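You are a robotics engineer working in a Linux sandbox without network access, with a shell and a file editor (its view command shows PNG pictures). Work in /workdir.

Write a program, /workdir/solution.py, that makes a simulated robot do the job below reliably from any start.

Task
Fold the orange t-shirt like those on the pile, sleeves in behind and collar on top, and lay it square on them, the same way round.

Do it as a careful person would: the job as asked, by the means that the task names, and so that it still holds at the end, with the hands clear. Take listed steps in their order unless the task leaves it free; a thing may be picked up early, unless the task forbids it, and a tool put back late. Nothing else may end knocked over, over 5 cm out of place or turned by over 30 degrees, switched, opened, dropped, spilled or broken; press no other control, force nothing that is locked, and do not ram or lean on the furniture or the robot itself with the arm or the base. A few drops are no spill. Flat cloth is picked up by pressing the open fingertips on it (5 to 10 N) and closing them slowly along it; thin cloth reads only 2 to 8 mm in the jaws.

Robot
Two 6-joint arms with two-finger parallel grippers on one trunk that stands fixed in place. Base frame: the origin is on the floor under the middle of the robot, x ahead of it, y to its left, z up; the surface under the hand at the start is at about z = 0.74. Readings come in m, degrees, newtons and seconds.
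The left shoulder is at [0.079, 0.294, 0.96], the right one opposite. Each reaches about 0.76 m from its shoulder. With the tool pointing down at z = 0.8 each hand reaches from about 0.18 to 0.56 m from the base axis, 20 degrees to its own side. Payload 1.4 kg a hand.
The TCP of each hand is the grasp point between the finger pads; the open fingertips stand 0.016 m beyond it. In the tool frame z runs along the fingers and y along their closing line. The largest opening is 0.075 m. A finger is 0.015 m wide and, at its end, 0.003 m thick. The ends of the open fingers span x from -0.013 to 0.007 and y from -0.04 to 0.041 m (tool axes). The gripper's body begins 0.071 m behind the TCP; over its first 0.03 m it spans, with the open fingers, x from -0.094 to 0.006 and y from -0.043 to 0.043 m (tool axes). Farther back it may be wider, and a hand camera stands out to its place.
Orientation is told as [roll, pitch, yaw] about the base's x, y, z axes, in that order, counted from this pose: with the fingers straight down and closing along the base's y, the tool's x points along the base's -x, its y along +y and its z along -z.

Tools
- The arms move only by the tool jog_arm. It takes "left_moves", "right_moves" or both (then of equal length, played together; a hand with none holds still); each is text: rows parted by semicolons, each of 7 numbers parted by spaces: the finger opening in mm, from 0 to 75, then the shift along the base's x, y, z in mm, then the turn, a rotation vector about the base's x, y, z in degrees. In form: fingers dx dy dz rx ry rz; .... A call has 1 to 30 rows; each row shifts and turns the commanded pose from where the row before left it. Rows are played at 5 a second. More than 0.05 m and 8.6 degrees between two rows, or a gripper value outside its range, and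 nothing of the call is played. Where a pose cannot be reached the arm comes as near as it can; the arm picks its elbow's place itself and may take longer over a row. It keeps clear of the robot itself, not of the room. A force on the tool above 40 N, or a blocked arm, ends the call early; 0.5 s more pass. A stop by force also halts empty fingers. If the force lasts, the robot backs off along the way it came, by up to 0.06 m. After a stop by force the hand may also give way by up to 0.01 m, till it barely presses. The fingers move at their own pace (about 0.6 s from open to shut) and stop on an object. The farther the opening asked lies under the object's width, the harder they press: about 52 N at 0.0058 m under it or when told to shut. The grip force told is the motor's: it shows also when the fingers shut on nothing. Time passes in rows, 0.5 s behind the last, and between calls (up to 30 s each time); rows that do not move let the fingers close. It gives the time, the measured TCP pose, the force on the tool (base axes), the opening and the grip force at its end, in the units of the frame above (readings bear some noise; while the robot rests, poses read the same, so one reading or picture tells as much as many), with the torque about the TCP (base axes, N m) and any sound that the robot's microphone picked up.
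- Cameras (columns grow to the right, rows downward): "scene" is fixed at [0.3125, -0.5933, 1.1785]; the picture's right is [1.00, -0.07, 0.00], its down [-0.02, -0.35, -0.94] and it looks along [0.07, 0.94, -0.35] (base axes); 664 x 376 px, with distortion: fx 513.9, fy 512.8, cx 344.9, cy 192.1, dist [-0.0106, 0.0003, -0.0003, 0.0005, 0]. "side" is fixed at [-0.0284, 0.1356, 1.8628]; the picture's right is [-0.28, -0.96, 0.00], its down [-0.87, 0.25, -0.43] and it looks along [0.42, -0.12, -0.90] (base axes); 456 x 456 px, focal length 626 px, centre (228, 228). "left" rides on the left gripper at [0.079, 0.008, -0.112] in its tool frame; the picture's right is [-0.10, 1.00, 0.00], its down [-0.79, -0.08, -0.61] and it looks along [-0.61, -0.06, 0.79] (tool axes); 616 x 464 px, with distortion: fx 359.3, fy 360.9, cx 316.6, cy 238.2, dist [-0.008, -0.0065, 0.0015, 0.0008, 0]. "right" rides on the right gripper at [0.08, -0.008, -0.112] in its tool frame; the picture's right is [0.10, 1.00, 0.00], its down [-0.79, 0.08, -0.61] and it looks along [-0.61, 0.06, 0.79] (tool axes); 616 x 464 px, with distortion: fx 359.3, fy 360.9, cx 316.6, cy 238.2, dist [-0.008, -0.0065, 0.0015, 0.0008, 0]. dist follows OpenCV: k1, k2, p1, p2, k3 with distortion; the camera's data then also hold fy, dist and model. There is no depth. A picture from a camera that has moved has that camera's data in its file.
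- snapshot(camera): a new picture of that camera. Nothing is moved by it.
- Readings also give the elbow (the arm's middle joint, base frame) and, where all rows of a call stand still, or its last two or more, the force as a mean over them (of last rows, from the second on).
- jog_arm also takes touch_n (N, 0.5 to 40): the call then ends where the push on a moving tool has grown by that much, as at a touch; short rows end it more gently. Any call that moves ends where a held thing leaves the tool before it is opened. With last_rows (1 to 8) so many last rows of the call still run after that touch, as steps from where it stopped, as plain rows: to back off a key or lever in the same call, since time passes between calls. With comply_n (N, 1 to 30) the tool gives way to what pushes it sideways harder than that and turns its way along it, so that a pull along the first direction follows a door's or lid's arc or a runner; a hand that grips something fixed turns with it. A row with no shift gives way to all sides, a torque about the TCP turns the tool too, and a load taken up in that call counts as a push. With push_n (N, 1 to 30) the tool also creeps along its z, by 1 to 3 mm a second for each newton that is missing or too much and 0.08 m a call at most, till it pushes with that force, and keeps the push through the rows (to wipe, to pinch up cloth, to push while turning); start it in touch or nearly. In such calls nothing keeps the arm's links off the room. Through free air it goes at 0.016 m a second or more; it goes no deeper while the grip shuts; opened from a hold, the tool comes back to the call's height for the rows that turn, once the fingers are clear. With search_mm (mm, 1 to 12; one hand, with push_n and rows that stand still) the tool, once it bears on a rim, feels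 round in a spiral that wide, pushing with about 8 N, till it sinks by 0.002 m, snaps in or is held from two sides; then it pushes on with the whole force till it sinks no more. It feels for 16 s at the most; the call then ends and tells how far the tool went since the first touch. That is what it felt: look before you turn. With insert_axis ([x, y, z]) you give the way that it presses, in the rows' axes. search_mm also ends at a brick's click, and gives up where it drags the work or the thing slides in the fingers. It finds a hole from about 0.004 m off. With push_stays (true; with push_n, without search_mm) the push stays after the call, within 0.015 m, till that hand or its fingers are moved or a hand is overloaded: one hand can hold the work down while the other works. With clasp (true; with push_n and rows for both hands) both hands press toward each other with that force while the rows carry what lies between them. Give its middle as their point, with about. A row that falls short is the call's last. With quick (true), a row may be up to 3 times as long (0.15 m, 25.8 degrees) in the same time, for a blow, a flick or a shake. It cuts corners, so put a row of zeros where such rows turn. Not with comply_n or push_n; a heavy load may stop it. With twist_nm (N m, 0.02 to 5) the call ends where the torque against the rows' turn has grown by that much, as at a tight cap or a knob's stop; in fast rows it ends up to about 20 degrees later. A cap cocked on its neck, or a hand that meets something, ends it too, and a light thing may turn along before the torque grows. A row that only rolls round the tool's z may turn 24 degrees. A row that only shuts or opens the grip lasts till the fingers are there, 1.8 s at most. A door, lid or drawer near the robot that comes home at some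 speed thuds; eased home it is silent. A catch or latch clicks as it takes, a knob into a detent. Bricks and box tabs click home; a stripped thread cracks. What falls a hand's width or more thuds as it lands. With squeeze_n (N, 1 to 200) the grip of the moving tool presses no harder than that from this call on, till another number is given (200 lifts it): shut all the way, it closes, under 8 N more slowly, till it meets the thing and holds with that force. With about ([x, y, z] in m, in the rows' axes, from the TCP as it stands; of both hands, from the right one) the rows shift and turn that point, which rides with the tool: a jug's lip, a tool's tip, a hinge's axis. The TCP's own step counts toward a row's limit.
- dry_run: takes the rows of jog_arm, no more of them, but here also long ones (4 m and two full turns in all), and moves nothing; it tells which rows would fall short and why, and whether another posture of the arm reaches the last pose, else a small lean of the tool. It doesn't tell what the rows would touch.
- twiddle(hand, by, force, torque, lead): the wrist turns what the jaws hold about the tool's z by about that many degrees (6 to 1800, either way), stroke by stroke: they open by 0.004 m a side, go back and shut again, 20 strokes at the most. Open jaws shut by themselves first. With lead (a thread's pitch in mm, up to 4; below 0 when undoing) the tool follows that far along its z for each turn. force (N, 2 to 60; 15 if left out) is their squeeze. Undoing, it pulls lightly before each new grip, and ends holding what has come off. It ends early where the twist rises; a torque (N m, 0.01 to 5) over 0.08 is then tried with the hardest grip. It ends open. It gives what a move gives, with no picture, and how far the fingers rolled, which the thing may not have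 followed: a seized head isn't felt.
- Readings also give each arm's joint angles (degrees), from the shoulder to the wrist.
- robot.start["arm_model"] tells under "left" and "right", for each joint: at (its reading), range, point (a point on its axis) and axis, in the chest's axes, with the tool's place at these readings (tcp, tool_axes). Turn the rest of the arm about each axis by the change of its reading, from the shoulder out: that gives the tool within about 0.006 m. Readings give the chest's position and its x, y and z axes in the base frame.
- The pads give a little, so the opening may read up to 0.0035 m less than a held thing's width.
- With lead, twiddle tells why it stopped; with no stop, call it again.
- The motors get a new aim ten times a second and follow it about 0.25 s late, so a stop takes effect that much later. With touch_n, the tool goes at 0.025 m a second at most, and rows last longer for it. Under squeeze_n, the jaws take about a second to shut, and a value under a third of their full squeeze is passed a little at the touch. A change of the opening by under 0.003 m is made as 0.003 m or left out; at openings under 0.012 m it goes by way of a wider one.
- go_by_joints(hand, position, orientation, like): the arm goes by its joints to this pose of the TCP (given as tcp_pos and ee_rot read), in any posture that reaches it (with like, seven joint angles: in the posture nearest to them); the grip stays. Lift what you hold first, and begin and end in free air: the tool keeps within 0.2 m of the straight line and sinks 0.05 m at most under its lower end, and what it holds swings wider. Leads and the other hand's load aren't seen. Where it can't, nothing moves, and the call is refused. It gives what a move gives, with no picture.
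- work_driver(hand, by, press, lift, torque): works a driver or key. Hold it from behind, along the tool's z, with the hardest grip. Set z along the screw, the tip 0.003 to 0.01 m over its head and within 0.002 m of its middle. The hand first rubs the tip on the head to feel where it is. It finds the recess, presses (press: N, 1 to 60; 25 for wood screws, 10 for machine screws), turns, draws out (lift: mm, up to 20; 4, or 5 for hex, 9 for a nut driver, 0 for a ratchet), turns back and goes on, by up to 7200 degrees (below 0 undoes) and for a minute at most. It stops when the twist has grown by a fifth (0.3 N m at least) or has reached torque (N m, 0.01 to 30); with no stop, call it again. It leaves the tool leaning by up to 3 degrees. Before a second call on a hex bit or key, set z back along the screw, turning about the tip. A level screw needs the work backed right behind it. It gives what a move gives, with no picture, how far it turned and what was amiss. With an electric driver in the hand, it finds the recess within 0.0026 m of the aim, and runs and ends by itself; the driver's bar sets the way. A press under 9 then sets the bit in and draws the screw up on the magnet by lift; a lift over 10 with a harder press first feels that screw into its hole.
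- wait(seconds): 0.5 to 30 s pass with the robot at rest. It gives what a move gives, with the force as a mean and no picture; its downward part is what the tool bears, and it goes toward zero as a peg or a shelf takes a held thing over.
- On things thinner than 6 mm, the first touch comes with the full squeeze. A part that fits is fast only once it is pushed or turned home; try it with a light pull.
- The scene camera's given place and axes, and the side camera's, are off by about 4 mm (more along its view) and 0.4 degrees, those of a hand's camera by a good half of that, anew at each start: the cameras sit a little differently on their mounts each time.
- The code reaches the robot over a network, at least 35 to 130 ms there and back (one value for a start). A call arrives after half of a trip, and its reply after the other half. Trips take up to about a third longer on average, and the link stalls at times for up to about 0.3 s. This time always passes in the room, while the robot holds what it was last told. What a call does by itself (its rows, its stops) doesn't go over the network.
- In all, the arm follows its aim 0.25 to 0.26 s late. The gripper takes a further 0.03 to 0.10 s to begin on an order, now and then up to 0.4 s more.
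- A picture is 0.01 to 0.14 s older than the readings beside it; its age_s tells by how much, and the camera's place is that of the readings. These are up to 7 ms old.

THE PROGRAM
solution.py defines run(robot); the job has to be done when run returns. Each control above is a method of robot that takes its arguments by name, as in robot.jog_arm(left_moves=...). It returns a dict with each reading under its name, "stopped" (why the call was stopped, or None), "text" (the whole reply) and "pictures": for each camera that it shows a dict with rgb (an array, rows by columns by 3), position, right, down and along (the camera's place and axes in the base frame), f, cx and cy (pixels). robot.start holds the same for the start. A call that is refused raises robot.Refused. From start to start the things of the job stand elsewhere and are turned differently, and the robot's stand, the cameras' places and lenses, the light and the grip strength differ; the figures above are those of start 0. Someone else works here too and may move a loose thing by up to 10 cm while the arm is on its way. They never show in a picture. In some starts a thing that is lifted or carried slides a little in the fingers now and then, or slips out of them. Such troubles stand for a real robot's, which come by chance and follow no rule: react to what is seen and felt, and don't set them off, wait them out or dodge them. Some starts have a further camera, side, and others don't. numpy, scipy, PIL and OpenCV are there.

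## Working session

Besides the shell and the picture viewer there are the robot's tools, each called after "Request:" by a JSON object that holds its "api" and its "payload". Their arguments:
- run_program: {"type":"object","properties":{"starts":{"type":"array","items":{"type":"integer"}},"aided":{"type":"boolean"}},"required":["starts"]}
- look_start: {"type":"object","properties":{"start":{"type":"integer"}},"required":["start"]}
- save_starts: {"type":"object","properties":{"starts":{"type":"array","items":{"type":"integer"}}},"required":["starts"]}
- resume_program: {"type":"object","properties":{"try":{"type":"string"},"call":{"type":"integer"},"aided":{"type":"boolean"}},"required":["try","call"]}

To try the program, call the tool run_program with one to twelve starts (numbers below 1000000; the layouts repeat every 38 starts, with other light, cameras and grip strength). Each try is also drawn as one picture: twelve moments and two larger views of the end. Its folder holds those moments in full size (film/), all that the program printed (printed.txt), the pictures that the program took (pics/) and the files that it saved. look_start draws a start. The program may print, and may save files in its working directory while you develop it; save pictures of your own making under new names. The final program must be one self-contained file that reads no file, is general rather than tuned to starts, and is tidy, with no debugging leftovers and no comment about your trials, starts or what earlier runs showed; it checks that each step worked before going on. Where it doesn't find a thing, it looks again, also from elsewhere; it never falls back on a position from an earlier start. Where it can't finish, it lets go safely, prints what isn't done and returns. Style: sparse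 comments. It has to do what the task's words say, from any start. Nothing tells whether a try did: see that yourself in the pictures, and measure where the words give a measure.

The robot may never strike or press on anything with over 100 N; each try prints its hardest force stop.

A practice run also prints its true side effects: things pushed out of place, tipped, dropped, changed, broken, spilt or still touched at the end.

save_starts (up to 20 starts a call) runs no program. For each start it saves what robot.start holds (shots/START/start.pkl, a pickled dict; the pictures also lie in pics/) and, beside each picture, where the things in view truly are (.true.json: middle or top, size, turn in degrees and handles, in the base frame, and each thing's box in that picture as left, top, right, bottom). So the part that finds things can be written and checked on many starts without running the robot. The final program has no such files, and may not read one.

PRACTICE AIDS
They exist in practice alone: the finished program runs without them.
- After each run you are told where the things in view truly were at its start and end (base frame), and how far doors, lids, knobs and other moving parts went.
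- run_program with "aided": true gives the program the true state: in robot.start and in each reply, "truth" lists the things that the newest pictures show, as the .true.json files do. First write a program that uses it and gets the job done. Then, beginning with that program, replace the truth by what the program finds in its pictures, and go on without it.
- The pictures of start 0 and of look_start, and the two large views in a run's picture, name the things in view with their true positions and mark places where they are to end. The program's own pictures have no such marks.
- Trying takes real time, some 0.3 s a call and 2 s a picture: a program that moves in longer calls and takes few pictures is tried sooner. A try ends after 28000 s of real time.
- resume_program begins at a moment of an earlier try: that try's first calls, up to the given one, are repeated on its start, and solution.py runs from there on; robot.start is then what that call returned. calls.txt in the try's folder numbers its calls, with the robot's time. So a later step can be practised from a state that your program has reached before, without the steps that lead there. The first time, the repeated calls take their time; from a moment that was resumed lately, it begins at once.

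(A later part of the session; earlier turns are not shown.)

View /workdir/tmp/s.png

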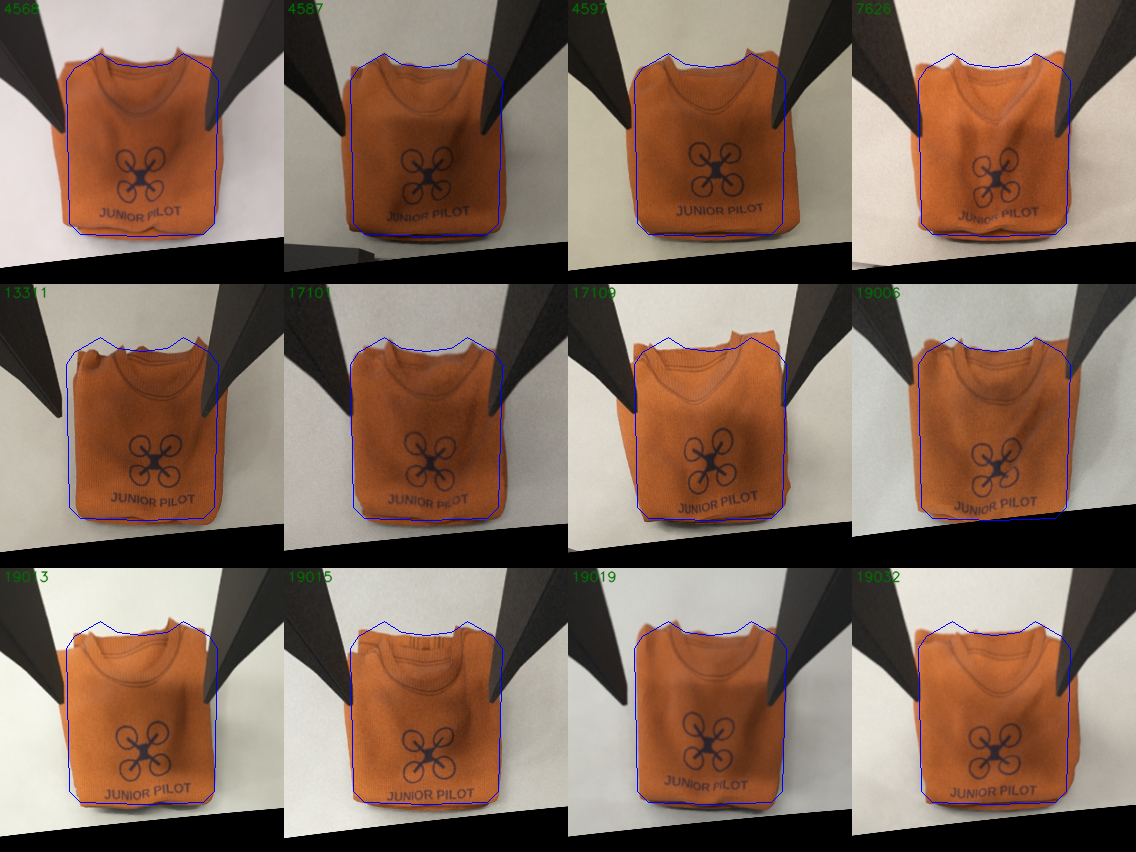

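```bash
cd /workdir && cat src/e_job.py
```

```text
def course(arm, packet, goal):
    """The way of a hand that tows a packet by its point LEAD from the table onto the pile.

    The packet follows like a cart with its axle behind the hand, the nearer the higher the hand is.
    Gives the hand's places and headings, and where the point would come to lie if it were dropped.
    """
    first, last = (toward(frame.yaw + heading_of(LEAD)) for frame in (packet, goal))
    start, end = packet.at(*LEAD) - TRAIL * first, goal.at(*LEAD) - TRAIL * last
    share = np.linspace(0, 1, 44)

    def plan(length, *bends):
        turns = wrapped(goal.yaw - packet.yaw) * share + 100 * np.sin(np.pi * np.outer(share, range(1, 7))) @ bends
        angles = np.radians(heading_of(first) + np.r_[turns, [turns[-1]] * 6])
        ways, steps = np.c_[np.cos(angles), np.sin(angles), 0 * angles], np.r_[0, [length / 43] * 43, [0.005] * 6]
        axle, run = start + np.cumsum(ways * steps[:, None], axis=0), np.cumsum(steps)
        stages = [0, 0.05, 0.12, run[-1] - 0.07, run[-1] - 0.02, run[-1]]
        heights = np.interp(run, stages, [0, 0.08, TOW_HEIGHT, TOW_HEIGHT, PILE_TOP + 0.05, PILE_TOP + 0.016])
        places = axle + ways * np.interp(run, stages, TRAIL - np.array([0, 0.025, 0.089, 0.085, 0.02, 0]))[:, None]
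        curvature = np.diff(angles) / steps[1:] * (1 + 0.5 * run[1:] / run[-1])
        # In a tight turn the packet's inner corner would stay behind, and the packet would roll over it.
        misfit = np.r_[(curvature / 10) ** 2, np.maximum(curvature, 0) / 3, np.diff(curvature[:43]) / 2, 10 * length,
                       3000 * (axle[-1] - end), 30 * np.maximum(arm.radius(places) - 0.595, 0)]
        return misfit, places + np.outer(heights, UP), ways, axle + TRAIL * ways

    return plan(*least_squares(lambda x: plan(*x)[0], np.r_[0.5, np.zeros(6)]).x)[1:]


class Job:
    def __init__(self, rig):
        self.rig = rig
        self.shirt = self.packet = self.pile = self.near_pile = None
        self.table_edge = self.packet_length = self.packet_width = None

    def find_shirt(self, views):
        guess = self.shirt or Frame(np.array([0.27, 0, 0]), 0)
        for offset in (0, 0.1, -0.1, 0):
            rough = search(views, SHIRT, guess, 0.3, 45) if views else guess
            views = self.rig.survey(rough.at(0.18, 0) if rough else guess.at(0.18, offset))
            rough = search(views, SHIRT, rough or guess, 0.2, 45)
            if rough:
                self.shirt, quality = match(views, SHIRT, rough, calibrate=True)
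                note('shirt', self.shirt, quality, [arm.skew for arm in self.rig.arms], error(self.shirt, 'shirt'))  #dev
                if quality > 0.7:
                    return views
            views += self.rig.look_round()
        raise Trouble('the shirt was not found lying flat')

    def find_pile(self):
        guess = self.pile or Frame(np.array([0.42, -0.45, 0]), -10)
        cloth = (self.packet, PILE) if self.packet else (self.shirt, SHIRT)
        for offset in (0, 0, -0.12, 0.12, 0, 0):
            view = self.rig.overlook(guess.at(-0.07, offset), guess.yaw, 0.21)
            rough = search([view], PILE, Frame(guess.origin, 0), 0.25, 45, cloth)
            if rough:
                pile, quality = match([view], PILE, rough)
                note('pile', pile, quality, error(pile, 'pile'))  #dev
                if quality > 0.8 and np.less(pile.gap(guess), (0.035, 8)).all() and not offset:
                    self.pile = pile
                    return
                guess = pile if quality > 0.6 else rough
        raise Trouble('the pile was not found')

    def sight_pile(self):
        """Find the pile again. Gives its frame as seen from close by, where the arm's own errors cancel."""
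        for _ in range(3):
            self.find_pile()
            pile, quality = match([self.rig.overlook(self.pile.at(-0.06, -0.035), self.pile.yaw, 0.1)], PILE, self.pile)
            note('close', pile, quality, error(pile, 'pile'))  #dev
            if quality > 0.6 and np.less(pile.gap(self.pile), (0.03, 6)).all():
                return pile
        raise Trouble('the pile could not be made out from close by')

    def pile_side(self):
        return self.pile.at(*PILE.outline.T)[:, 1].max()

    def cloth(self, middle, height):
        for offset in (0, 0.06, -0.06):
            points = silhouette(self.rig.survey(middle + [offset, 0, 0]), Frame(middle, 0), height, self.pile)
            if points is not None:
                return points
        raise Trouble('the shirt was lost from sight')

    def prepare(self):
        views = self.find_shirt([View(picture, getattr(self.rig, name, None))
                                 for name, picture in self.rig.robot.start['pictures'].items()])
        self.table_edge = table_edge(views + self.rig.look_round(), self.shirt.at(*SHIRT.outline.T)[:, 0].min())
        self.find_pile()
        self.place_shirt()

    def place_shirt(self):
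        """Slide the shirt to where both hands reach all of it."""
        goal = Frame(np.array([max(0.23, self.table_edge + 0.004), max(0, self.pile_side() + 0.262), 0]), 2)
        note('edge', self.table_edge, 'goal', goal)  #dev
        for distance, angle in ((0.012, 3), (0.02, 4), (0.025, 5), (0.03, 6), (0.03, 6)):
            if np.less(self.shirt.gap(goal), (distance, angle)).all():
                return
            drag(self.rig, self.shirt, goal)
            self.shirt = goal
            self.find_shirt([])
        raise Trouble('the shirt could not be slid within reach')

    def fold_hem(self, arm, corner=None):
        """Lay a corner of the hem onto the shirt's back. False if that corner wasn't got hold of."""
        rig, shirt = self.rig, self.shirt
        corner = shirt.at(*SHIRT.outline[1] * [1, arm.side]) if corner is None else corner
        out, axes = arm.side * shirt.v, pointed(upright(shirt.yaw), -shirt.u, 8)
        rig.make_room(arm)
        held = pinch(rig, arm, corner, out, HEM_GRIP, self.pile, axes, 0.018 * shirt.u)
        if held is not None:
            end = shirt.at(0.018, arm.side * (2 * HALF_WIDTH - 0.138))
            lay_in(rig, arm, held, end, out, axes, lean=22, count=12, release=HEM_RELEASE)
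        return held is not None

    def fold_in(self, arm, corner, end):
        """Lay a corner that lies outside the fold line onto the shirt's back."""
        rig, shirt = self.rig, self.shirt
        out = arm.side * shirt.v
        rig.make_room(arm)
        held = pinch(rig, arm, corner, out, SLEEVE_GRIP, self.pile)
        if held is not None:
            lay_in(rig, arm, held, end, out, upright(shirt.yaw), lean=15, count=20, release=SLEEVE_RELEASE)

    def fold_side(self, arm):
        """Fold in whatever still lies outside the fold line on one side."""
        shirt, out = self.shirt, arm.side * self.shirt.v
        for _ in range(5):
            cloth = self.cloth(shirt.at(0.2, 0), 0.005)
            u, v = (shirt.local(cloth) * [1, arm.side]).T
            note('profile', arm.name, [v[abs(u - a) < 0.01].max(initial=0) for a in (0.02, 0.1, 0.2, 0.3, 0.38)], v.max(), u[v.argmax()])  #dev
            if v.max() < HALF_WIDTH + 0.035:
                return
            corner = outermost(cloth, out)
            if v[u < 0.06].max(initial=0) > HALF_WIDTH + 0.04:
                self.fold_hem(arm, outermost(cloth[u < 0.1], unit(out - shirt.u)))
            elif v.max() > 0.19:
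                self.fold_in(arm, corner, shirt.at(0.336, arm.side * (2 * HALF_WIDTH - 0.225) + 0.004))
            else:
                self.fold_in(arm, corner, corner - out * (2 * (v.max() - HALF_WIDTH) - SLEEVE_GRIP.depth))
        raise Trouble(f'the {arm.name} side could not be folded in')

    def fold_sides(self):
        right, left = self.rig.arms
        for _ in range(3):
            if self.fold_hem(right):
                break
            self.find_shirt([])
            self.place_shirt()
        self.fold_side(right)
        left_half = Shape(SHIRT.outline[:11], SHIRT.heights)
        shirt, quality = match([self.rig.look(right), self.rig.look(left)], left_half, self.shirt)
        note('left half', shirt, quality, shirt.gap(self.shirt))  #dev
        if quality > 0.6:
            self.shirt = shirt
        self.fold_hem(left)
        self.fold_side(left)

    def fold_half(self):
        """Bring the shoulders over to the hem, which turns the chest and the collar up."""
        rig = self.rig
        middle = self.shirt.at(0.22, 0)
        for attempt in range(5):
            cloth = self.cloth(middle, 0.006)
            frame, size = box(cloth, 0)
            middle = frame.origin
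            note('strip', frame, size)  #dev
            if size[0] < 0.3:
                self.packet = Frame(middle, frame.yaw + 180)
                return
            aside = frame.at(0.19, 0)[1]
            if abs(aside) > 0.03 + 0.01 * attempt:
                shove(rig, rig.right if aside < 0 else rig.left, frame.at(0.05, 0), frame.at(0.05, -0.7 * aside))
                continue
            u, v = frame.local(cloth).T
            hem = np.percentile(u[abs(v) < 0.07], 0.5)
            self.bring_over(Frame(frame.at(hem, v[abs(u - hem - 0.05) < 0.03].mean()), frame.yaw), cloth)
        raise Trouble('the shirt could not be folded in half')

    def bring_over(self, strip, cloth):
        rig = self.rig
        rig.travel({arm: arm.pose(strip.at(0.3, arm.side * 0.17, 0.11), upright(strip.yaw - arm.side * 32), 0.03)
                    for arm in rig.arms})
        for arm in rig.arms:
            out = toward(strip.yaw + arm.side * 58)
            if pinch(rig, arm, outermost(cloth, out), out, SHOULDER_GRIP, self.pile) is None:
                return let_go(rig, *rig.arms)
        # Each hand goes to its mirror image across the fold, or the cloth would slew the lower half round.
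        strip = Frame(strip.origin, heading_of(rig.right.tip + rig.left.tip - 2 * strip.origin))
        held = strip.local(np.array([arm.tip for arm in rig.arms]))
        note('held', strip, held)  #dev
        paths = {}
        for arm, (u, v) in zip(rig.arms, held):
            end = strip.at(0.036 + held[:, 0].mean() - u, v + arm.side * 0.004)
            axes = pointed(pointed(upright(strip.yaw - arm.side * 90), -arm.side * strip.v, 26), strip.u, 5)
            paths[arm] = [arm.pose(tip, blend(arm.aim.axes, axes, share), 0)
                          for share, tip in arc(raised(arm.aim.tip, 0), end, 0.028, 26)]
        if carry(rig, paths):
            # The lower half slides along a little, so the last of the way goes by where the hem now is.
            hem = np.mean([rig.look(arm).hem(strip) for arm in rig.arms])
            note('hem', hem)  #dev
            rig.play({arm: lay_shoulder(arm, np.clip(0.012 - 0.8 * hem, 0, 0.028), -strip.u) for arm in rig.arms})

    def turn_packet(self):
        """Spin the packet till the corner that it is towed by points ahead and to the right. Gives its points."""
        rig = self.rig
        spot = np.array([max(0.37, self.table_edge + 0.15), max(-0.06, self.pile_side() + 0.2), 0])
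        even_arc = 2 * (heading_of(self.pile.origin - spot) - heading_of(LEAD)) - self.pile.yaw

        def cost(frame):
            return abs(frame.yaw - even_arc) + 3000 * max(0, rig.right.radius(frame.at(*LEAD)) - 0.47)

        goal = min((Frame(spot, yaw) for yaw in range(88, 121, 4)), key=cost)
        for _ in range(4):
            spin = wrapped(goal.yaw - self.packet.yaw)
            shove(rig, rig.right, self.packet.origin, goal.origin, spin / 0.88)
            cloth = self.cloth(goal.origin, 0.012)
            self.packet, (self.packet_length, self.packet_width) = box(cloth, goal.yaw - 0.25 * spin)
            note('packet', self.packet, self.packet_length, self.packet_width, error(self.packet, 'packet'))  #dev
            if np.less(self.packet.gap(goal), (0.05, 22)).all():
                return cloth
        raise Trouble('the folded shirt could not be turned')

    def tow(self, cloth, pile):
        """Draw the packet onto the pile by a corner of its fold. False if that corner wasn't got hold of."""
        rig, arm = self.rig, self.rig.right

        def take(corner, way):
            return pinch(rig, arm, corner, way, PACKET_GRIP, pile, upright(heading_of(way) + 90))

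        def pose(tip, way):
            return arm.pose(tip, pointed(upright(heading_of(way) + 90), -way, 20), 0)

        way = toward(self.packet.yaw + heading_of(LEAD))
        held = take(outermost(cloth, way), way)
        if held is None:
            return False
        packet = Frame(self.packet.origin + held - self.packet.at(*LEAD), self.packet.yaw)
        # It lags behind the turn, and is laid down a little short, since it can only be pulled square.
        aside = np.clip(0.8 * (PILE_WIDTH - self.packet_width), -0.012, 0.012)
        goal = Frame(pile.at(0.028, aside), pile.yaw - 3.3)
        note('goal', goal)  #dev
        places, ways, drops = course(arm, packet, goal)
        path, done = list(map(pose, places, ways)), 1
        for _ in range(4):
            rig.play({arm: path[done:] + path[-1:]}, 0.02)
            done = progress(arm, path)
            if np.linalg.norm(drops[done] - drops[-1]) < 0.025:
                break
            note('SLIP')  #dev
            if not arm.holds():
                on_pile = outside(pile.local(drops[done:done + 1]), PILE.outline)[0] < 0.01
                corner = raised(drops[done] + ways[done] * PACKET_GRIP.depth, PILE_TOP if on_pile else 0)
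                if take(corner, ways[done]) is None:
                    raise Trouble('the folded shirt slipped from the hand')
        else:
            raise Trouble('the folded shirt could not be drawn onto the pile')
        rig.settle({arm: places[-1]}, 0.004)
        peek(rig, arm)  #dev
        put_down(rig, arm, upright(heading_of(ways[-1]) + 90), ways[-1])
        return True

    def stack(self):
        for _ in range(3):
            cloth = self.turn_packet()
            self.rig.make_room(self.rig.right)
            self.near_pile = self.sight_pile()
            if self.tow(cloth, self.near_pile):
                return
        raise Trouble('the folded shirt could not be got hold of')

    def top_shirt(self, least):
        """The frame of the shirt that lies on the pile, carried over to the pile as seen from close by."""
        for aside in (0, 0.05, -0.05):
            view = self.rig.overlook(self.pile.at(-0.095, aside), self.pile.yaw, 0.21)
            fold, clearness = view.fold_edge(self.pile)
            left, right = view.sides(fold)
            middle = self.pile.local(fold.at(HALF_LENGTH, (left - right) / 2))
            note('print', clearness, middle, fold.yaw - self.pile.yaw, left + right)  #dev
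            if clearness > least and abs(left + right - PILE_WIDTH) < 0.06:
                return Frame(self.near_pile.at(*middle), self.near_pile.yaw + fold.yaw - self.pile.yaw)
        raise Trouble('the shirt was not seen lying flat on the pile')

    def square(self):
        overhang = np.clip((self.packet_length - PILE_LENGTH) / 2, 0, 0.012)
        goal = Frame(self.near_pile.at(-0.009 - overhang, 0), self.near_pile.yaw)
        packet = self.top_shirt(CLEAR_SHADOW)
        for limits in ((0.009, 3.5), (0.018, 10), (0.022, 11)):
            if np.less(packet.gap(goal), limits).all():
                return
            if not draw_back(self.rig, self.rig.right, packet, goal, self.near_pile):
                break
            packet = self.top_shirt(CLEAR_OUTLINE)
        if not np.less(packet.gap(goal), (0.025, 12)).all():
            raise Trouble('the shirt does not lie square on the pile')
        if max(abs(self.packet_length - PILE_LENGTH), abs(self.packet_width - PILE_WIDTH)) > 0.025:
            raise Trouble('the folded shirt is not the size of those on the pile')


def run(robot):
    rig = Rig(robot)
    job = Job(rig)
    steps = [(job.prepare, 'bringing the shirt within reach'), (job.fold_sides, 'folding the sleeves in'),
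             (job.fold_half, 'folding the shirt in half'), (job.stack, 'laying it on the pile'),
             (job.square, 'squaring it with the pile')]
    steps = staged(job, steps)  #dev
    try:
        while steps:
            steps[0][0]()
            steps.pop(0)
    except (Trouble, robot.Refused) as trouble:
        print(f'Stopped, because {trouble}. Not done: ' + ', '.join(name for _, name in steps))
        with suppress(robot.Refused):
            let_go(rig, *rig.arms)
    inspect(job)  #dev
    with suppress(Trouble, robot.Refused):
        rig.park(*rig.arms)
```

```bash
cd /workdir && cat src/d_moves.py && cat build.py
```

```text
def across(arm, point, out):
    """Upright tool axes that close along a direction, with the wrist turned least."""
    bearing = arm.bearing(point)
    return upright(bearing + wrapped(heading_of(out) + 90 - bearing, 180))


def pinch(rig, arm, edge, out, grip, pile, axes=None, inset=np.zeros(3)):
    """Pinch up the cloth at a corner: one finger pins it, the other lands beside it and sweeps the edge up.

    Gives the point held, or None if the corner isn't there or can't be got hold of.
    An edge on the pile has no outline to look for, and gets one try only, since a miss pushes the pile.
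    """
    axes = across(arm, edge, out) if axes is None else axes
    sought = unit(out - unit(inset)) if inset.any() else out
    level = edge[2] - TABLE
    tries = [(0, 0, 0.001)] if level > 0.01 else [(0, 0, 0.0017), (-3, 0.003, 0.0013), (3, 0.006, 0.001)]
    for tilt, deeper, firm in tries:
        span = grip.depth + deeper + grip.gap
        to_middle = inset + out * (grip.gap - span / 2)
        sink, spare = arm.sink(edge + to_middle), 0.006 * toward(arm.bearing(edge))

        def hover():
            low = arm.pose(edge + to_middle + spare - sink * UP, pointed(axes, -out, grip.tilt + tilt), 0, out)
            tip, leaned, _ = arm.pose(raised(low.tip, level + 0.05), low.axes, 0, out)
            return Pose(tip - spare, leaned, span / np.linalg.norm(flat(leaned[:, 1])))

        rig.travel({arm: hover()}, level + 0.05)
        if level < 0.01:
            seen = rig.look(arm).corner(edge, sought, grip.thickness, pile)
            note('corner', arm.name, edge, seen)  #dev
            if seen is None:
                return None
            edge = seen
        middle, leaned, opening = hover()
        rise = abs(leaned[2, 1]) * opening / 2
        rig.go({arm: Pose(raised(middle, level + grip.thickness + 0.007 + rise), leaned, opening)}, 0.02)
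        rig.settle({arm: middle})
        # Leaning fingers would jam if they were sent straight down.
        pressed = raised(arm.aim.tip - 0.5 * sink * leaned[:, 2], level - sink)
        rig.go({arm: Pose(pressed + UP * rise, leaned, opening)}, 0.005)
        peek(rig, arm)  #dev
        closing = np.r_[np.arange(opening - 0.004, 0.011, -0.004) / opening, 0, 0, 0, 0]
        rig.play({arm: [Pose(pressed - out * span / 2 * (1 - share) + UP * rise * share, leaned, opening * share)
                        for share in closing]})
        if arm.holds(firm):
            held = raised(middle - out * span / 2, level)
            rig.play({arm: [Pose(held, leaned, 0)]})
            return held
        note('MISS')  #dev
        rig.play({arm: [arm.aim._replace(opening=opening), Pose(raised(pressed, level + 0.02), leaned, opening)]})
    return None


def let_go(rig, *arms):
    rig.play({arm: [arm.aim._replace(opening=0.024)] * 3 for arm in arms})
    rig.go({arm: arm.pose(arm.aim.tip + UP * 0.06, arm.aim.axes, 0.024) for arm in arms}, 0.02)


def ease_off(rig, *arms):
    """Take the load off pressing hands, so that they drag nothing along, and lift them."""
    rig.play({arm: [arm.aim._replace(tip=arm.tip), arm.pose(arm.tip + UP * 0.06, arm.aim.axes, arm.aim.opening)]
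              for arm in arms}, 0.02)


def progress(arm, path):
    return np.argmin([np.linalg.norm(pose.tip - arm.tip) for pose in path])


def carry(rig, paths):
    """Carry pinched cloth. If that fails, a hand that still holds it lays it back, and False is given."""
    rig.play({arm: path + path[-1:] for arm, path in paths.items()})
    if all(arm.holds() and np.linalg.norm(path[-1].tip - arm.tip) < 0.04 for arm, path in paths.items()):
        return True
    note('SLIP')  #dev
    for arm, path in paths.items():
        if arm.holds():
            rig.play({arm: path[progress(arm, path)::-1]})
    let_go(rig, *paths)
    return False


def arc(start, end, rise, count):
    """Points that take cloth over its fold, from the table to a height over their end."""
    apex = 0.38 * np.linalg.norm(end - start)
    return [(share, start + (end - start) * share + UP * (apex * bow(share) + rise * share)) for share in shares(count)]


def lay_in(rig, arm, held, end, out, axes, lean, count, release):
    """Carry a pinched corner inward over its fold, leaning the hand as it goes, and let go of it there."""
    def pose(tip, angle, opening=0):
        leaned = pointed(axes, out, angle)
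        return arm.pose(tip, leaned, opening, leaned[:, 1])

    rise = release[0][1]
    if carry(rig, {arm: [pose(tip, (lean + 5) * share - 5) for share, tip in arc(held, end, rise, count)]}):
        rig.play({arm: [pose(end - out * onward + UP * height, angle, opening)
                        for onward, height, angle, opening in release]})


def lay_shoulder(arm, onward, way):
    """Poses that carry a held shoulder onward, let go of it and stroke it flat, keeping off the trunk."""
    end = raised(arm.aim.tip + onward * way, 0)
    stroke = way * np.clip(end[0] - TRUNK, 0, 0.032)
    return [Pose(end + stroke * share + UP * height, arm.aim.axes, opening)
            for share, height, opening in SHOULDER_RELEASE]


def press_spots(rig, shirt, goal):
    """Where the hands can slide the shirt from with the least cloth ahead of them or beside them to wrinkle."""
    cloth = np.array(list(product(np.arange(0.01, 0.45, 0.02), np.arange(-0.25, 0.26, 0.02))))
    cloth = cloth[outside(cloth, SHIRT.outline) < 0]
    motion = shirt.local(goal.at(*cloth.T)) - cloth

    def cost(pair):
        first, run = pair[0], pair[1] - pair[0]
        offset = cloth - first - np.outer(np.clip((cloth - first) @ run / (run @ run), 0, 1), run)
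        ahead, beside = (offset * motion).sum(1), (offset * motion[:, ::-1]) @ [1, -1]
        places = [(arm, frame.at(*spot)) for arm, spot in zip(rig.arms, pair) for frame in (shirt, goal)]
        strain = sum(max(0, arm.radius(place) - 0.57, (abs(arm.bearing(place)) - 51) / 100) for arm, place in places)
        return (np.maximum(ahead, 0) + 0.5 * abs(beside)).mean() + 0.1 * strain

    spots = np.array(list(product((0.08, 0.31), (0.04, 0.12))))
    pairs = [(right, left) for right in spots * [1, -1] for left in spots
             if left[1] - right[1] > 0.1 and np.linalg.norm(left - right) > 0.2]
    return dict(zip(rig.arms, min(pairs, key=cost)))


def drag(rig, shirt, goal):
    """Slide the flat shirt under both hands' open fingers, unless it has been moved meanwhile."""
    spots = press_spots(rig, shirt, goal)
    note('spots', list(spots.values()))  #dev

    def pose(arm, share, height=None):
        spin = (goal.yaw - shirt.yaw) * share
        frame = Frame(shirt.at(0.2, 0) * (1 - share) + goal.at(0.2, 0) * share, shirt.yaw + spin)
        tip = frame.at(*((spots[arm] - [0.2, 0]) * (1 + 0.03 * share)))
        axes = upright(np.clip(arm.bearing(shirt.at(*spots[arm])), -25, 25) + spin)
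        return arm.pose(raised(tip, -arm.sink(tip) if height is None else height), axes, 0.07, axes[:, 1])

    rig.travel({arm: pose(arm, 0, 0.06) for arm in rig.arms})
    seen, quality = match([rig.look(arm) for arm in rig.arms], SHIRT, shirt)
    note('hover', quality, seen.gap(shirt))  #dev
    if quality < 0.6 or seen.gap(shirt)[0] > 0.03:
        return
    rig.go({arm: pose(arm, 0, 0.018) for arm in rig.arms}, 0.03)
    rig.play({arm: [pose(arm, 0)] for arm in rig.arms}, 0.005)
    ends = {arm: arm.tip + pose(arm, 1).tip - arm.aim.tip for arm in rig.arms}
    if rig.play({arm: [pose(arm, share) for share in (*shares(4), 1)] for arm in rig.arms}, 0.012):
        rig.settle(ends, 0.006)
    ease_off(rig, *rig.arms)


def shove(rig, arm, start, goal, spin=0):
    """Slide folded cloth under one hand's open fingers, and spin it on the way."""
    def pose(share, height):
        axes = upright(arm.bearing(goal) + spin * (share - 0.5))
        return arm.pose(start + (goal - start) * share + UP * height, axes, 0.075, axes[:, 1])

    count = int(max(np.linalg.norm(goal - start) / 0.012, abs(spin) / 5)) + 1
    sink = arm.sink((start + goal) / 2)
    rig.make_room(arm)
    rig.travel({arm: pose(0, 0.08)})
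    rig.go({arm: pose(0, 0.03)}, 0.03)
    end = arm.tip + goal - start
    rig.play({arm: [pose(0, -sink)]}, 0.005)
    if rig.play({arm: [pose(share, -sink) for share in (*shares(count), 1)]}):
        rig.settle({arm: end}, 0.005)
    note('shove', goal - start, end - arm.tip)  #dev
    ease_off(rig, arm)


def put_down(rig, arm, axes, way):
    end = arm.aim.tip
    rig.play({arm: [arm.pose(end + way * onward + UP * height, pointed(axes, -way, lean), opening)
                    for onward, height, lean, opening in PACKET_RELEASE]})


def draw_back(rig, arm, packet, goal, pile):
    """Pull a packet on the pile by the point of its fold that both shifts and turns it to its goal.

    False if there is no room for a finger before the fold, or the fold wasn't got hold of.
    """
    shift, spin = packet.local(goal.origin), 0.6 * wrapped(goal.yaw - packet.yaw)
    lever, gyration = HALF_LENGTH - PACKET_GRIP.depth, 0.085
    aside = (lever * shift[1] + gyration ** 2 * np.radians(spin)) / max(-shift[0], 0.008)
    edge = packet.at(-HALF_LENGTH, np.clip(aside, -0.065, 0.065), PILE_TOP)
    note('pull', shift, spin, aside, pile.local(edge))  #dev
    room = -outside(pile.local(edge[None]), PILE.outline)[0]
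    if room < 0.012:
        return False
    # A finger that grazed the fold would take the upper layers only.
    held = pinch(rig, arm, edge, -packet.u, PACKET_GRIP._replace(gap=np.clip(room - 0.008, 0.008, 0.014)), pile)
    if held is None:
        return False
    pull = flat(Frame(goal.origin, packet.yaw + spin).at(*packet.local(held)) - held)
    start, axes = raised(arm.tip, PILE_TOP + 0.016), turn(UP, spin) @ across(arm, edge, -packet.u)
    end = start + pull - 0.01 * goal.u
    rig.play({arm: [arm.pose(tip, pointed(axes, goal.u, 20), 0) for tip in (start, end)]}, 0.005)
    rig.settle({arm: end}, 0.003)
    put_down(rig, arm, axes, -goal.u)
    return True


import sys,glob,re
src=''.join(open(f).read() for f in sorted(glob.glob('src/*.py')))
a=dict(x.split('=',1) for x in sys.argv[1:] if '=' in x)
if 'final' in sys.argv:
    src=''.join(l for l in src.splitlines(True) if not l.rstrip().endswith('#dev')).rstrip()+'\n'
else:
    res=None
    if 'resume' in a:
        d,st=a['resume'].split(':'); res=[]
        for x in d.split(','):
          for r in sorted(glob.glob(f'runs/{x}' if '_' in x else f'runs/{x}_*')):
            s=[s for s in map(eval,open(r+'/state.txt')) if s['stage']==int(st)][0]
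            s['time']=float(open(r+'/calls.txt').read().splitlines()[s['call']-1].split()[1]); res.append(s); print(r[5:],s['call'],s['time'])
    src+=[l for l in open('base.py') if l.startswith('MODEL')][0]+f"\nRESUME={res}\nUNTIL={a.get('until',5)}\n"+open('dev.py').read()+a.get('extra','').replace(';;','\n')+'\n'+(open(a['file']).read() if 'file' in a else '')
open('solution.py','w').write(src); compile(src,'solution.py','exec')
```

```bash
cd /workdir && cat src/a_geom.py && cat src/b_vis.py
```

```text
"""Fold the t-shirt like those on the pile and lay it on them.

The shirt lies back up. It is slid within reach, its sides are folded in and its shoulders are brought over
to the hem. The packet is turned round on the table, towed onto the pile by a corner and pulled square by its fold.
Lengths are in m and angles in degrees; u runs from hem to collar and v to the left of it.
"""
import re
from collections import namedtuple
from contextlib import suppress
from itertools import product

import cv2
import numpy as np
from scipy.optimize import least_squares
from scipy.spatial.transform import Rotation

TABLE = 0.74
UP = np.array([0.0, 0.0, 1.0])
FINGERS_DOWN = np.diag([-1.0, 1.0, -1.0])
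FINGERTIPS = np.array([-0.003, 0.0, 0.016])
WRIST_LEVER = 0.206
CAMERA = np.array([0.082, 0.0, -0.128])
CAMERA_ROOM = 0.194

Pose = namedtuple('Pose', 'tip axes opening')
Shape = namedtuple('Shape', 'outline heights')
Grip = namedtuple('Grip', 'depth gap tilt thickness')


class Trouble(Exception):
    """A step that could not be done."""


def mirrored(half):
    half = np.array(half)
    return np.vstack([half, half[-2::-1] * [1, -1]])


SHIRT = Shape(mirrored([(0, 0), (0, 0.1665), (0.265, 0.168), (0.25, 0.203), (0.34, 0.26), (0.38, 0.195),
                        (0.405, 0.142), (0.44, 0.067), (0.453, 0.053), (0.44, 0.03), (0.435, 0)]), [0.003])
PILE = Shape(mirrored([(-0.113, 0), (-0.111, 0.074), (-0.098, 0.087), (0.074, 0.091), (0.088, 0.081),
                       (0.106, 0.05), (0.093, 0.03), (0.09, 0)]), [0.01, 0.032])
PILE_TOP = 0.042
PILE_LENGTH = 0.218
PILE_WIDTH = 0.189
TRUNK = 0.224
HALF_LENGTH = 0.104
HALF_WIDTH = 0.086
CLEAR_SHADOW = 0.17
CLEAR_OUTLINE = 0.08
TRAIL = 0.18
TOW_HEIGHT = 0.17
LEAD = np.array([-0.085, -0.084])
HEM_GRIP = Grip(0.025, 0.005, 3, 0.005)
SLEEVE_GRIP = Grip(0.022, 0.006, 5, 0.005)
SHOULDER_GRIP = Grip(0.026, 0.006, 5, 0.018)
PACKET_GRIP = Grip(0.028, 0.008, 15, 0.022)

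# Ways off the cloth that stroke its pinched edge flat: onward, height, lean, opening.
HEM_RELEASE = [(0, 0.018, 22, 0.024), (0, 0.018, 22, 0.024), (0.008, 0.019, 22, 0.024), (0.016, 0.02, 22, 0.024),
               (0.025, 0.021, 22, 0.024), (0.025, 0.045, 16, 0.024), (0.025, 0.07, 10, 0.024)]
SLEEVE_RELEASE = [(0.004, 0.025, 13, 0.008), (0.008, 0.025, 12, 0.016), (0.012, 0.025, 10, 0.024),
                  (0.02, 0.023, 8, 0.024), (0.03, 0.023, 4, 0.024), (0.038, 0.03, 0, 0.024),
                  (0.035, 0.05, 0, 0.024), (0.02, 0.085, 0, 0.024)]
SHOULDER_RELEASE = [(0, 0.028, 0), (0, 0.028, 0), (0.1, 0.028, 0.01), (0.2, 0.028, 0.018), (0.3, 0.028, 0.024), (0.5, 0.024, 0.024),
                    (0.8, 0.024, 0.024), (1, 0.034, 0.024), (1, 0.07, 0.024), (0.5, 0.11, 0.024)]
PACKET_RELEASE = [(0, 0, 20, 0.012), (0.004, 0.002, 20, 0.022), (0.012, 0.003, 20, 0.026), (0.022, 0.004, 20, 0.026),
                  (0.035, 0.006, 14, 0.026), (0.05, 0.02, 8, 0.026), (0.05, 0.05, 0, 0.026), (0.03, 0.09, 0, 0.026)]


def unit(vector):
    return vector / np.linalg.norm(vector)


def turn(axis, angle):
    return Rotation.from_rotvec(unit(axis) * angle, degrees=True).as_matrix()


def toward(heading):
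    return turn(UP, heading)[:, 0]


def heading_of(vector):
    return np.degrees(np.arctan2(vector[1], vector[0]))


def wrapped(angle, period=360):
    return (angle + period / 2) % period - period / 2


def flat(vector):
    return vector * [1, 1, 0]


def raised(point, height):
    return np.r_[point[:2], TABLE + height]


def upright(yaw):
    return turn(UP, yaw) @ FINGERS_DOWN


def pointed(axes, direction, angle):
    """The tool's axes with the fingertips swung toward a level direction."""
    return turn(np.cross(direction, UP), angle) @ axes


def blend(first, second, share):
    step = Rotation.from_matrix(second @ first.T).as_rotvec()
    return Rotation.from_rotvec(step * share).as_matrix() @ first


def shares(count):
    return np.arange(1, count + 1) / count


def bow(share):
    """Height profile, from 0 over 1 to 0, along which cloth is carried over its fold."""
    return (1.03 - np.hypot(2 * share - 1, 0.25)) / 0.78


def outside(points, outline):
    """Signed distance of points from a polyline that has the inside on its right."""
    start, run = outline[:-1], np.diff(outline, axis=0)
    offset = points[:, None] - start
    offset -= np.clip((offset * run).sum(2) / (run * run).sum(1), 0, 1)[..., None] * run
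    distance = np.linalg.norm(offset, axis=2)
    left = run[:, 0] * offset[..., 1] - run[:, 1] * offset[..., 0]
    nearest = (distance - 1e-4 * np.abs(left) / np.linalg.norm(run, axis=1)).argmin(1)
    rows = np.arange(len(points))
    return distance[rows, nearest] * np.sign(left[rows, nearest])


class Frame:
    """A place and a direction on the table."""

    def __init__(self, origin, yaw):
        self.origin, self.yaw = raised(origin, 0), yaw
        self.u, self.v = toward(yaw), toward(yaw + 90)

    def at(self, u, v, height=0.0):
        return self.origin + np.multiply.outer(u, self.u) + np.multiply.outer(v, self.v) + height * UP

    def local(self, points):
        return (points - self.origin) @ np.c_[self.u, self.v]

    def gap(self, other):
        return np.linalg.norm(self.origin - other.origin), abs(wrapped(self.yaw - other.yaw))


class View:
    """A picture, sorted into orange cloth, bare ground and dark parts that may hide cloth."""

    def __init__(self, picture, arm=None):
        self.arm, self.reading = arm, arm.reading if arm else None
        self.rgb, self.place = picture['rgb'], np.array(picture['position'])
        self.axes = np.array([picture['right'], picture['down'], picture['along']])
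        self.lens = np.array([[picture['f'], 0, picture['cx']], [0, picture.get('fy', picture['f']), picture['cy']],
                              [0, 0, 1]], float)
        self.distortion = np.array(picture.get('dist', np.zeros(5)), float)

        red, green, blue = cv2.split(cv2.GaussianBlur(self.rgb, (0, 0), 0.8).astype(float))
        orange = (red - blue > 0.4 * (red + 10)) & (red > 1.25 * green) & (red > 45)
        self.cloth = cv2.morphologyEx(orange.astype(np.uint8), cv2.MORPH_OPEN, np.ones((3, 3)))
        dark = (red < 0.45 * np.percentile(red, 80)) & ~orange
        dark = cv2.dilate(cv2.morphologyEx(dark.astype(np.uint8), cv2.MORPH_OPEN, np.ones((5, 5))), np.ones((11, 11)))
        dark[:3] = dark[-3:] = dark[:, :3] = dark[:, -3:] = 1
        self.label = np.where(self.cloth, 1, np.where(dark, 0, -1)).astype(np.float32)
        contours = cv2.findContours(self.cloth, cv2.RETR_EXTERNAL, cv2.CHAIN_APPROX_NONE)[0]
        rim = np.vstack([np.zeros((1, 2), int)] + [contour[::5, 0] for contour in contours if len(contour) > 60])
        self.rim = self.rays(rim[dark[rim[:, 1], rim[:, 0]] == 0])

    def rays(self, pixels):
        if not len(pixels):
            return np.zeros((0, 3))
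        plane = cv2.undistortPoints(pixels.astype(float)[:, None], self.lens, self.distortion)[:, 0]
        return np.c_[plane, np.ones(len(plane))]

    def camera(self, skew=None):
        """The camera's true place and axes."""
        if not self.arm:
            return self.place, self.axes
        shift, swing = self.arm.error(self.reading, self.arm.skew if skew is None else skew)
        return self.reading.tip + shift + swing @ (self.place - self.reading.tip), self.axes @ swing.T

    def ground(self, rays, height, skew=None, shift=0):
        place, axes = self.camera(skew)
        place, rays = place + shift, rays @ axes
        return place + rays * ((TABLE + height - place[2]) / np.minimum(rays[:, 2], -0.01))[:, None]

    def sample(self, image, points):
        """The image's values where the points of a grid appear, 0 outside the picture."""
        place, axes = self.camera()
        x, y, depth = np.moveaxis((points - place) @ axes.T, -1, 0)
        x, y = x / np.maximum(depth, 1e-3), y / np.maximum(depth, 1e-3)
        k1, k2, p1, p2, k3 = self.distortion
        r2 = np.minimum(x * x + y * y, 2)
        radial = 1 + r2 * (k1 + r2 * (k2 + r2 * k3))
        column = self.lens[0, 0] * (x * radial + 2 * p1 * x * y + p2 * (r2 + 2 * x * x)) + self.lens[0, 2]
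        row = self.lens[1, 1] * (y * radial + 2 * p2 * x * y + p1 * (r2 + 2 * y * y)) + self.lens[1, 2]
        column[(depth < 0.02) | (r2 >= 2)] = -9
        return cv2.remap(image, column.astype(np.float32), row.astype(np.float32), cv2.INTER_LINEAR)

    def corner(self, guess, direction, thickness, pile):
        """The shirt's outermost point in a direction, near a guess; None where no such point shows."""
        radius, grid = 0.05, np.arange(-0.05, 0.05, 0.001)
        points = Frame(guess, 0).at(*np.meshgrid(grid, grid), thickness / 2)
        mask = (self.sample(self.label, points) > 0.5) & (np.hypot(*np.meshgrid(grid, grid)) < radius)
        mask[mask] = outside(pile.local(points[mask]), PILE.outline) > 0.012
        count, patches = cv2.connectedComponents(mask.astype(np.uint8))
        sizes = np.bincount(patches[mask], minlength=count)
        if sizes.max() < 150:
            return None
        found = outermost(points[patches == sizes.argmax()], direction)
        if (found - guess) @ direction > radius - 0.015:
            return None
        # The corner's height is unknown, so the guess decides where on the line of sight it lies.
        sight = found - self.camera()[0]
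        sight = flat(sight) / sight[2]
        height = np.clip((guess - found) @ sight / (sight @ sight), -thickness / 2, thickness / 2)
        return raised(found + sight * height, 0)

    def hem(self, strip):
        """The u at which a strip of cloth begins, on this hand's side of it."""
        us, vs = np.meshgrid(np.arange(-0.05, 0.07, 0.001), self.arm.side * np.arange(0.03, 0.07, 0.004), indexing='ij')
        return np.median(np.where(self.sample(self.label, strip.at(us, vs, 0.004)) > 0.5, us, 0.07).min(0))

    def fold_edge(self, pile):
        """A frame on the fold of the pile's top shirt, and how clearly the fold shows by its shadow or outline."""
        shade = np.log(self.rgb.astype(np.float32) @ np.float32([1, 0, 2.5]) + 20)
        cloth = cv2.morphologyEx(self.cloth, cv2.MORPH_CLOSE, np.ones((15, 15)))
        us, vs = np.meshgrid(np.arange(-0.16, -0.025, 0.001), np.arange(-0.06, 0.061, 0.004), indexing='ij')
        lines = []
        for yaw in pile.yaw + np.arange(-22, 22.1, 0.5):
            frame = Frame(pile.origin, yaw)
            level, inside = (self.sample(image, frame.at(us, vs, PILE_TOP + 0.008)) for image in (shade, cloth))
            shadow = np.clip(level[12:] - level[6:-6], 0, 0.4) * inside[:-12]
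            outline = 0.2 * inside[8:-4] * (1 - inside[4:-8])
            steps = cv2.GaussianBlur(np.maximum(shadow, outline).astype(np.float32), (1, 0), 0, sigmaY=1.5)
            clearness = np.sort(steps, axis=1)[:, :20].mean(1)
            lines.append((Frame(frame.at(us[clearness.argmax() + 6, 0], 0), yaw), clearness.max()))
        return max(lines, key=lambda line: line[1])

    def sides(self, fold):
        """How far the cloth on the pile reaches to the left and to the right of a frame on its fold."""
        us, vs = np.meshgrid(np.arange(0.03, 0.1, 0.004), np.arange(0, 0.2, 0.001))
        return [np.median((vs * (self.sample(self.label, fold.at(us, side * vs, PILE_TOP + 0.008)) > 0.5)).max(0))
                for side in (1, -1)]


def search(views, shape, guess, distance, angle, avoid=None):
    """The rough frame of a shape near a guess, or None."""
    cell, size = 0.01, int((distance + 0.55) / 0.01)
    grid = np.arange(-size, size + 1) * cell
    points = Frame(guess.origin, 0).at(*np.meshgrid(grid, grid, indexing='ij'), shape.heights[-1])
    seen = np.clip(sum(view.sample(view.label, points) for view in views), -1, 1)
    if avoid is not None:
        frame, other = avoid
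        seen[outside(frame.local(points.reshape(-1, 3)), other.outline).reshape(seen.shape) < 0.02] = -0.3
    best = (0.3, None)
    for yaw in guess.yaw + np.arange(-angle, angle + 1, 3):
        inside = np.zeros((111, 111), np.uint8)
        corners = Frame(np.zeros(3), yaw).at(*shape.outline.T)[:, 1::-1] / cell + 55
        cv2.fillPoly(inside, [np.round(corners).astype(np.int32)], 1)
        weight = 2.0 * inside - cv2.dilate(inside, np.ones((7, 7)))
        score = cv2.matchTemplate(seen, weight.astype(np.float32), cv2.TM_CCORR) / np.abs(weight).sum()
        row, column = np.unravel_index(score.argmax(), score.shape)
        if score.max() > best[0]:
            best = (score.max(), Frame(points[row + 55, column + 55], yaw))
    return best[1]


def match(views, shape, guess, calibrate=False):
    """Fit a shape's outline to the cloth's rim. Gives its frame and the share of the rim near it that fits."""
    arms = list(dict.fromkeys(view.arm for view in views))
    doubt = np.r_[0.3, 0.3, 60, np.repeat([3 if calibrate else arm.doubt for arm in arms], 3),
                  [0.005, 0.005, 0.003] * len(views)]

    def unpack(x):
        x = (x * doubt).reshape(-1, 3)
        frame = Frame(guess.origin + x[0], guess.yaw + x[0, 2])
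        return frame, {arm: arm.skew + x[1 + n] for n, arm in enumerate(arms)}, x[1 + len(arms):]

    def misfits(x, rims):
        frame, skews, shifts = unpack(x)
        return [np.min([outside(frame.local(view.ground(rim, height, skews[view.arm], shift)), shape.outline)
                        for height in shape.heights], axis=0) for view, rim, shift in zip(views, rims, shifts)]

    x, rims = np.zeros(len(doubt)), [view.rim for view in views]
    for gate in (0.045, 0.02, 0.008):
        near = [rim[np.abs(misfit) < gate] for rim, misfit in zip(rims, misfits(x, rims))]
        x = least_squares(lambda x: np.r_[np.arcsinh(np.concatenate(misfits(x, near)) / (gate / 4)) * 0.6, x],
                          x, max_nfev=12).x
    frame, skews, _ = unpack(x)
    misfit = np.abs(np.concatenate(misfits(x, rims)))
    quality = (misfit < 0.004).sum() / max((misfit < 0.025).sum(), 60)
    if calibrate and quality > 0.8:
        for arm in arms:
            arm.skew, arm.doubt = skews[arm], 1.0
    return frame, quality


def silhouette(views, frame, height, pile):
    """The cloth round a frame's origin as points in u and v; each hand's picture rules on its own side."""
    cell = 0.002
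    u, v = np.meshgrid(np.arange(-0.32, 0.32, cell), np.arange(-0.32, 0.32, cell), indexing='ij')
    points = frame.at(u, v, height)
    right, left = (view.sample(view.label, points) for view in views)
    own, other = np.where(points[..., 1] < frame.origin[1], [right, left], [left, right])
    cloth, ground = own > 0, (own < 0) | ((own == 0) & (other < 0))
    to_cloth, to_ground = (cv2.distanceTransform((~part).astype(np.uint8), cv2.DIST_L2, 3) for part in (cloth, ground))
    mask = (to_cloth < np.minimum(to_ground, 0.06 / cell)).astype(np.uint8)
    rim = frame.local(pile.at(*(PILE.outline * 1.15).T))
    cv2.fillPoly(mask, [np.round((rim[:, ::-1] + 0.32) / cell).astype(np.int32)], 0)
    mask = cv2.morphologyEx(mask, cv2.MORPH_OPEN, np.ones((3, 3)))
    count, patches = cv2.connectedComponents(mask)
    central = np.bincount(patches[np.hypot(u, v) < 0.16], minlength=count + 1)[1:]
    if central.max() * cell ** 2 < 0.01:
        return None
    patch = (patches == central.argmax() + 1).astype(np.uint8)
    cv2.drawContours(patch, cv2.findContours(patch, cv2.RETR_EXTERNAL, cv2.CHAIN_APPROX_NONE)[0], -1, 1, -1)
    return frame.at(u[patch > 0], v[patch > 0])


def box(points, yaw):
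    """The frame at the middle of the smallest rectangle round the points, and its length and width."""
    def limits(angle):
        return np.percentile(Frame(np.zeros(3), angle).local(points), [1.5, 98.5], axis=0)

    yaw = min(yaw + np.arange(-45, 45, 0.5), key=lambda angle: np.ptp(limits(angle), axis=0).prod())
    return Frame(Frame(np.zeros(3), yaw).at(*limits(yaw).mean(0)), yaw), np.ptp(limits(yaw), axis=0) / 0.97


def outermost(points, direction):
    reach = points @ direction
    found = points[reach > reach.max() - 0.003].mean(0)
    return found + direction * (reach.max() - found @ direction)


def table_edge(views, hem):
    """The x of the table's near edge: the first long, straight drop in brightness before the hem."""
    xs, ys = np.arange(hem, 0.12, -0.002), np.arange(-0.28, 0.29, 0.01)
    steps = np.zeros(len(xs) - 6)
    for view in views:
        shade = np.log(cv2.GaussianBlur(view.rgb, (0, 0), 1).astype(np.float32) + 8)
        for slope in np.arange(-0.042, 0.043, 0.014):
            points = Frame(np.zeros(3), 0).at(xs[:, None] + slope * ys, ys + 0 * xs[:, None])
            label, level = view.sample(view.label, points), view.sample(shade, points)
            usable = (label[:-6] < -0.9) & (label[6:] < 0.1) & (level[6:].min(2) > 2)
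            change = (level[1:-5] - level[5:-1]).mean(2)
            for row in np.flatnonzero(usable.sum(1) >= 15):
                steps[row] = max(steps[row], np.percentile(change[row, usable[row]], 25))
    found = np.flatnonzero(steps > 0.06)
    return max(xs[found[0] + 5], hem - 0.075) if len(found) else hem - 0.02
```

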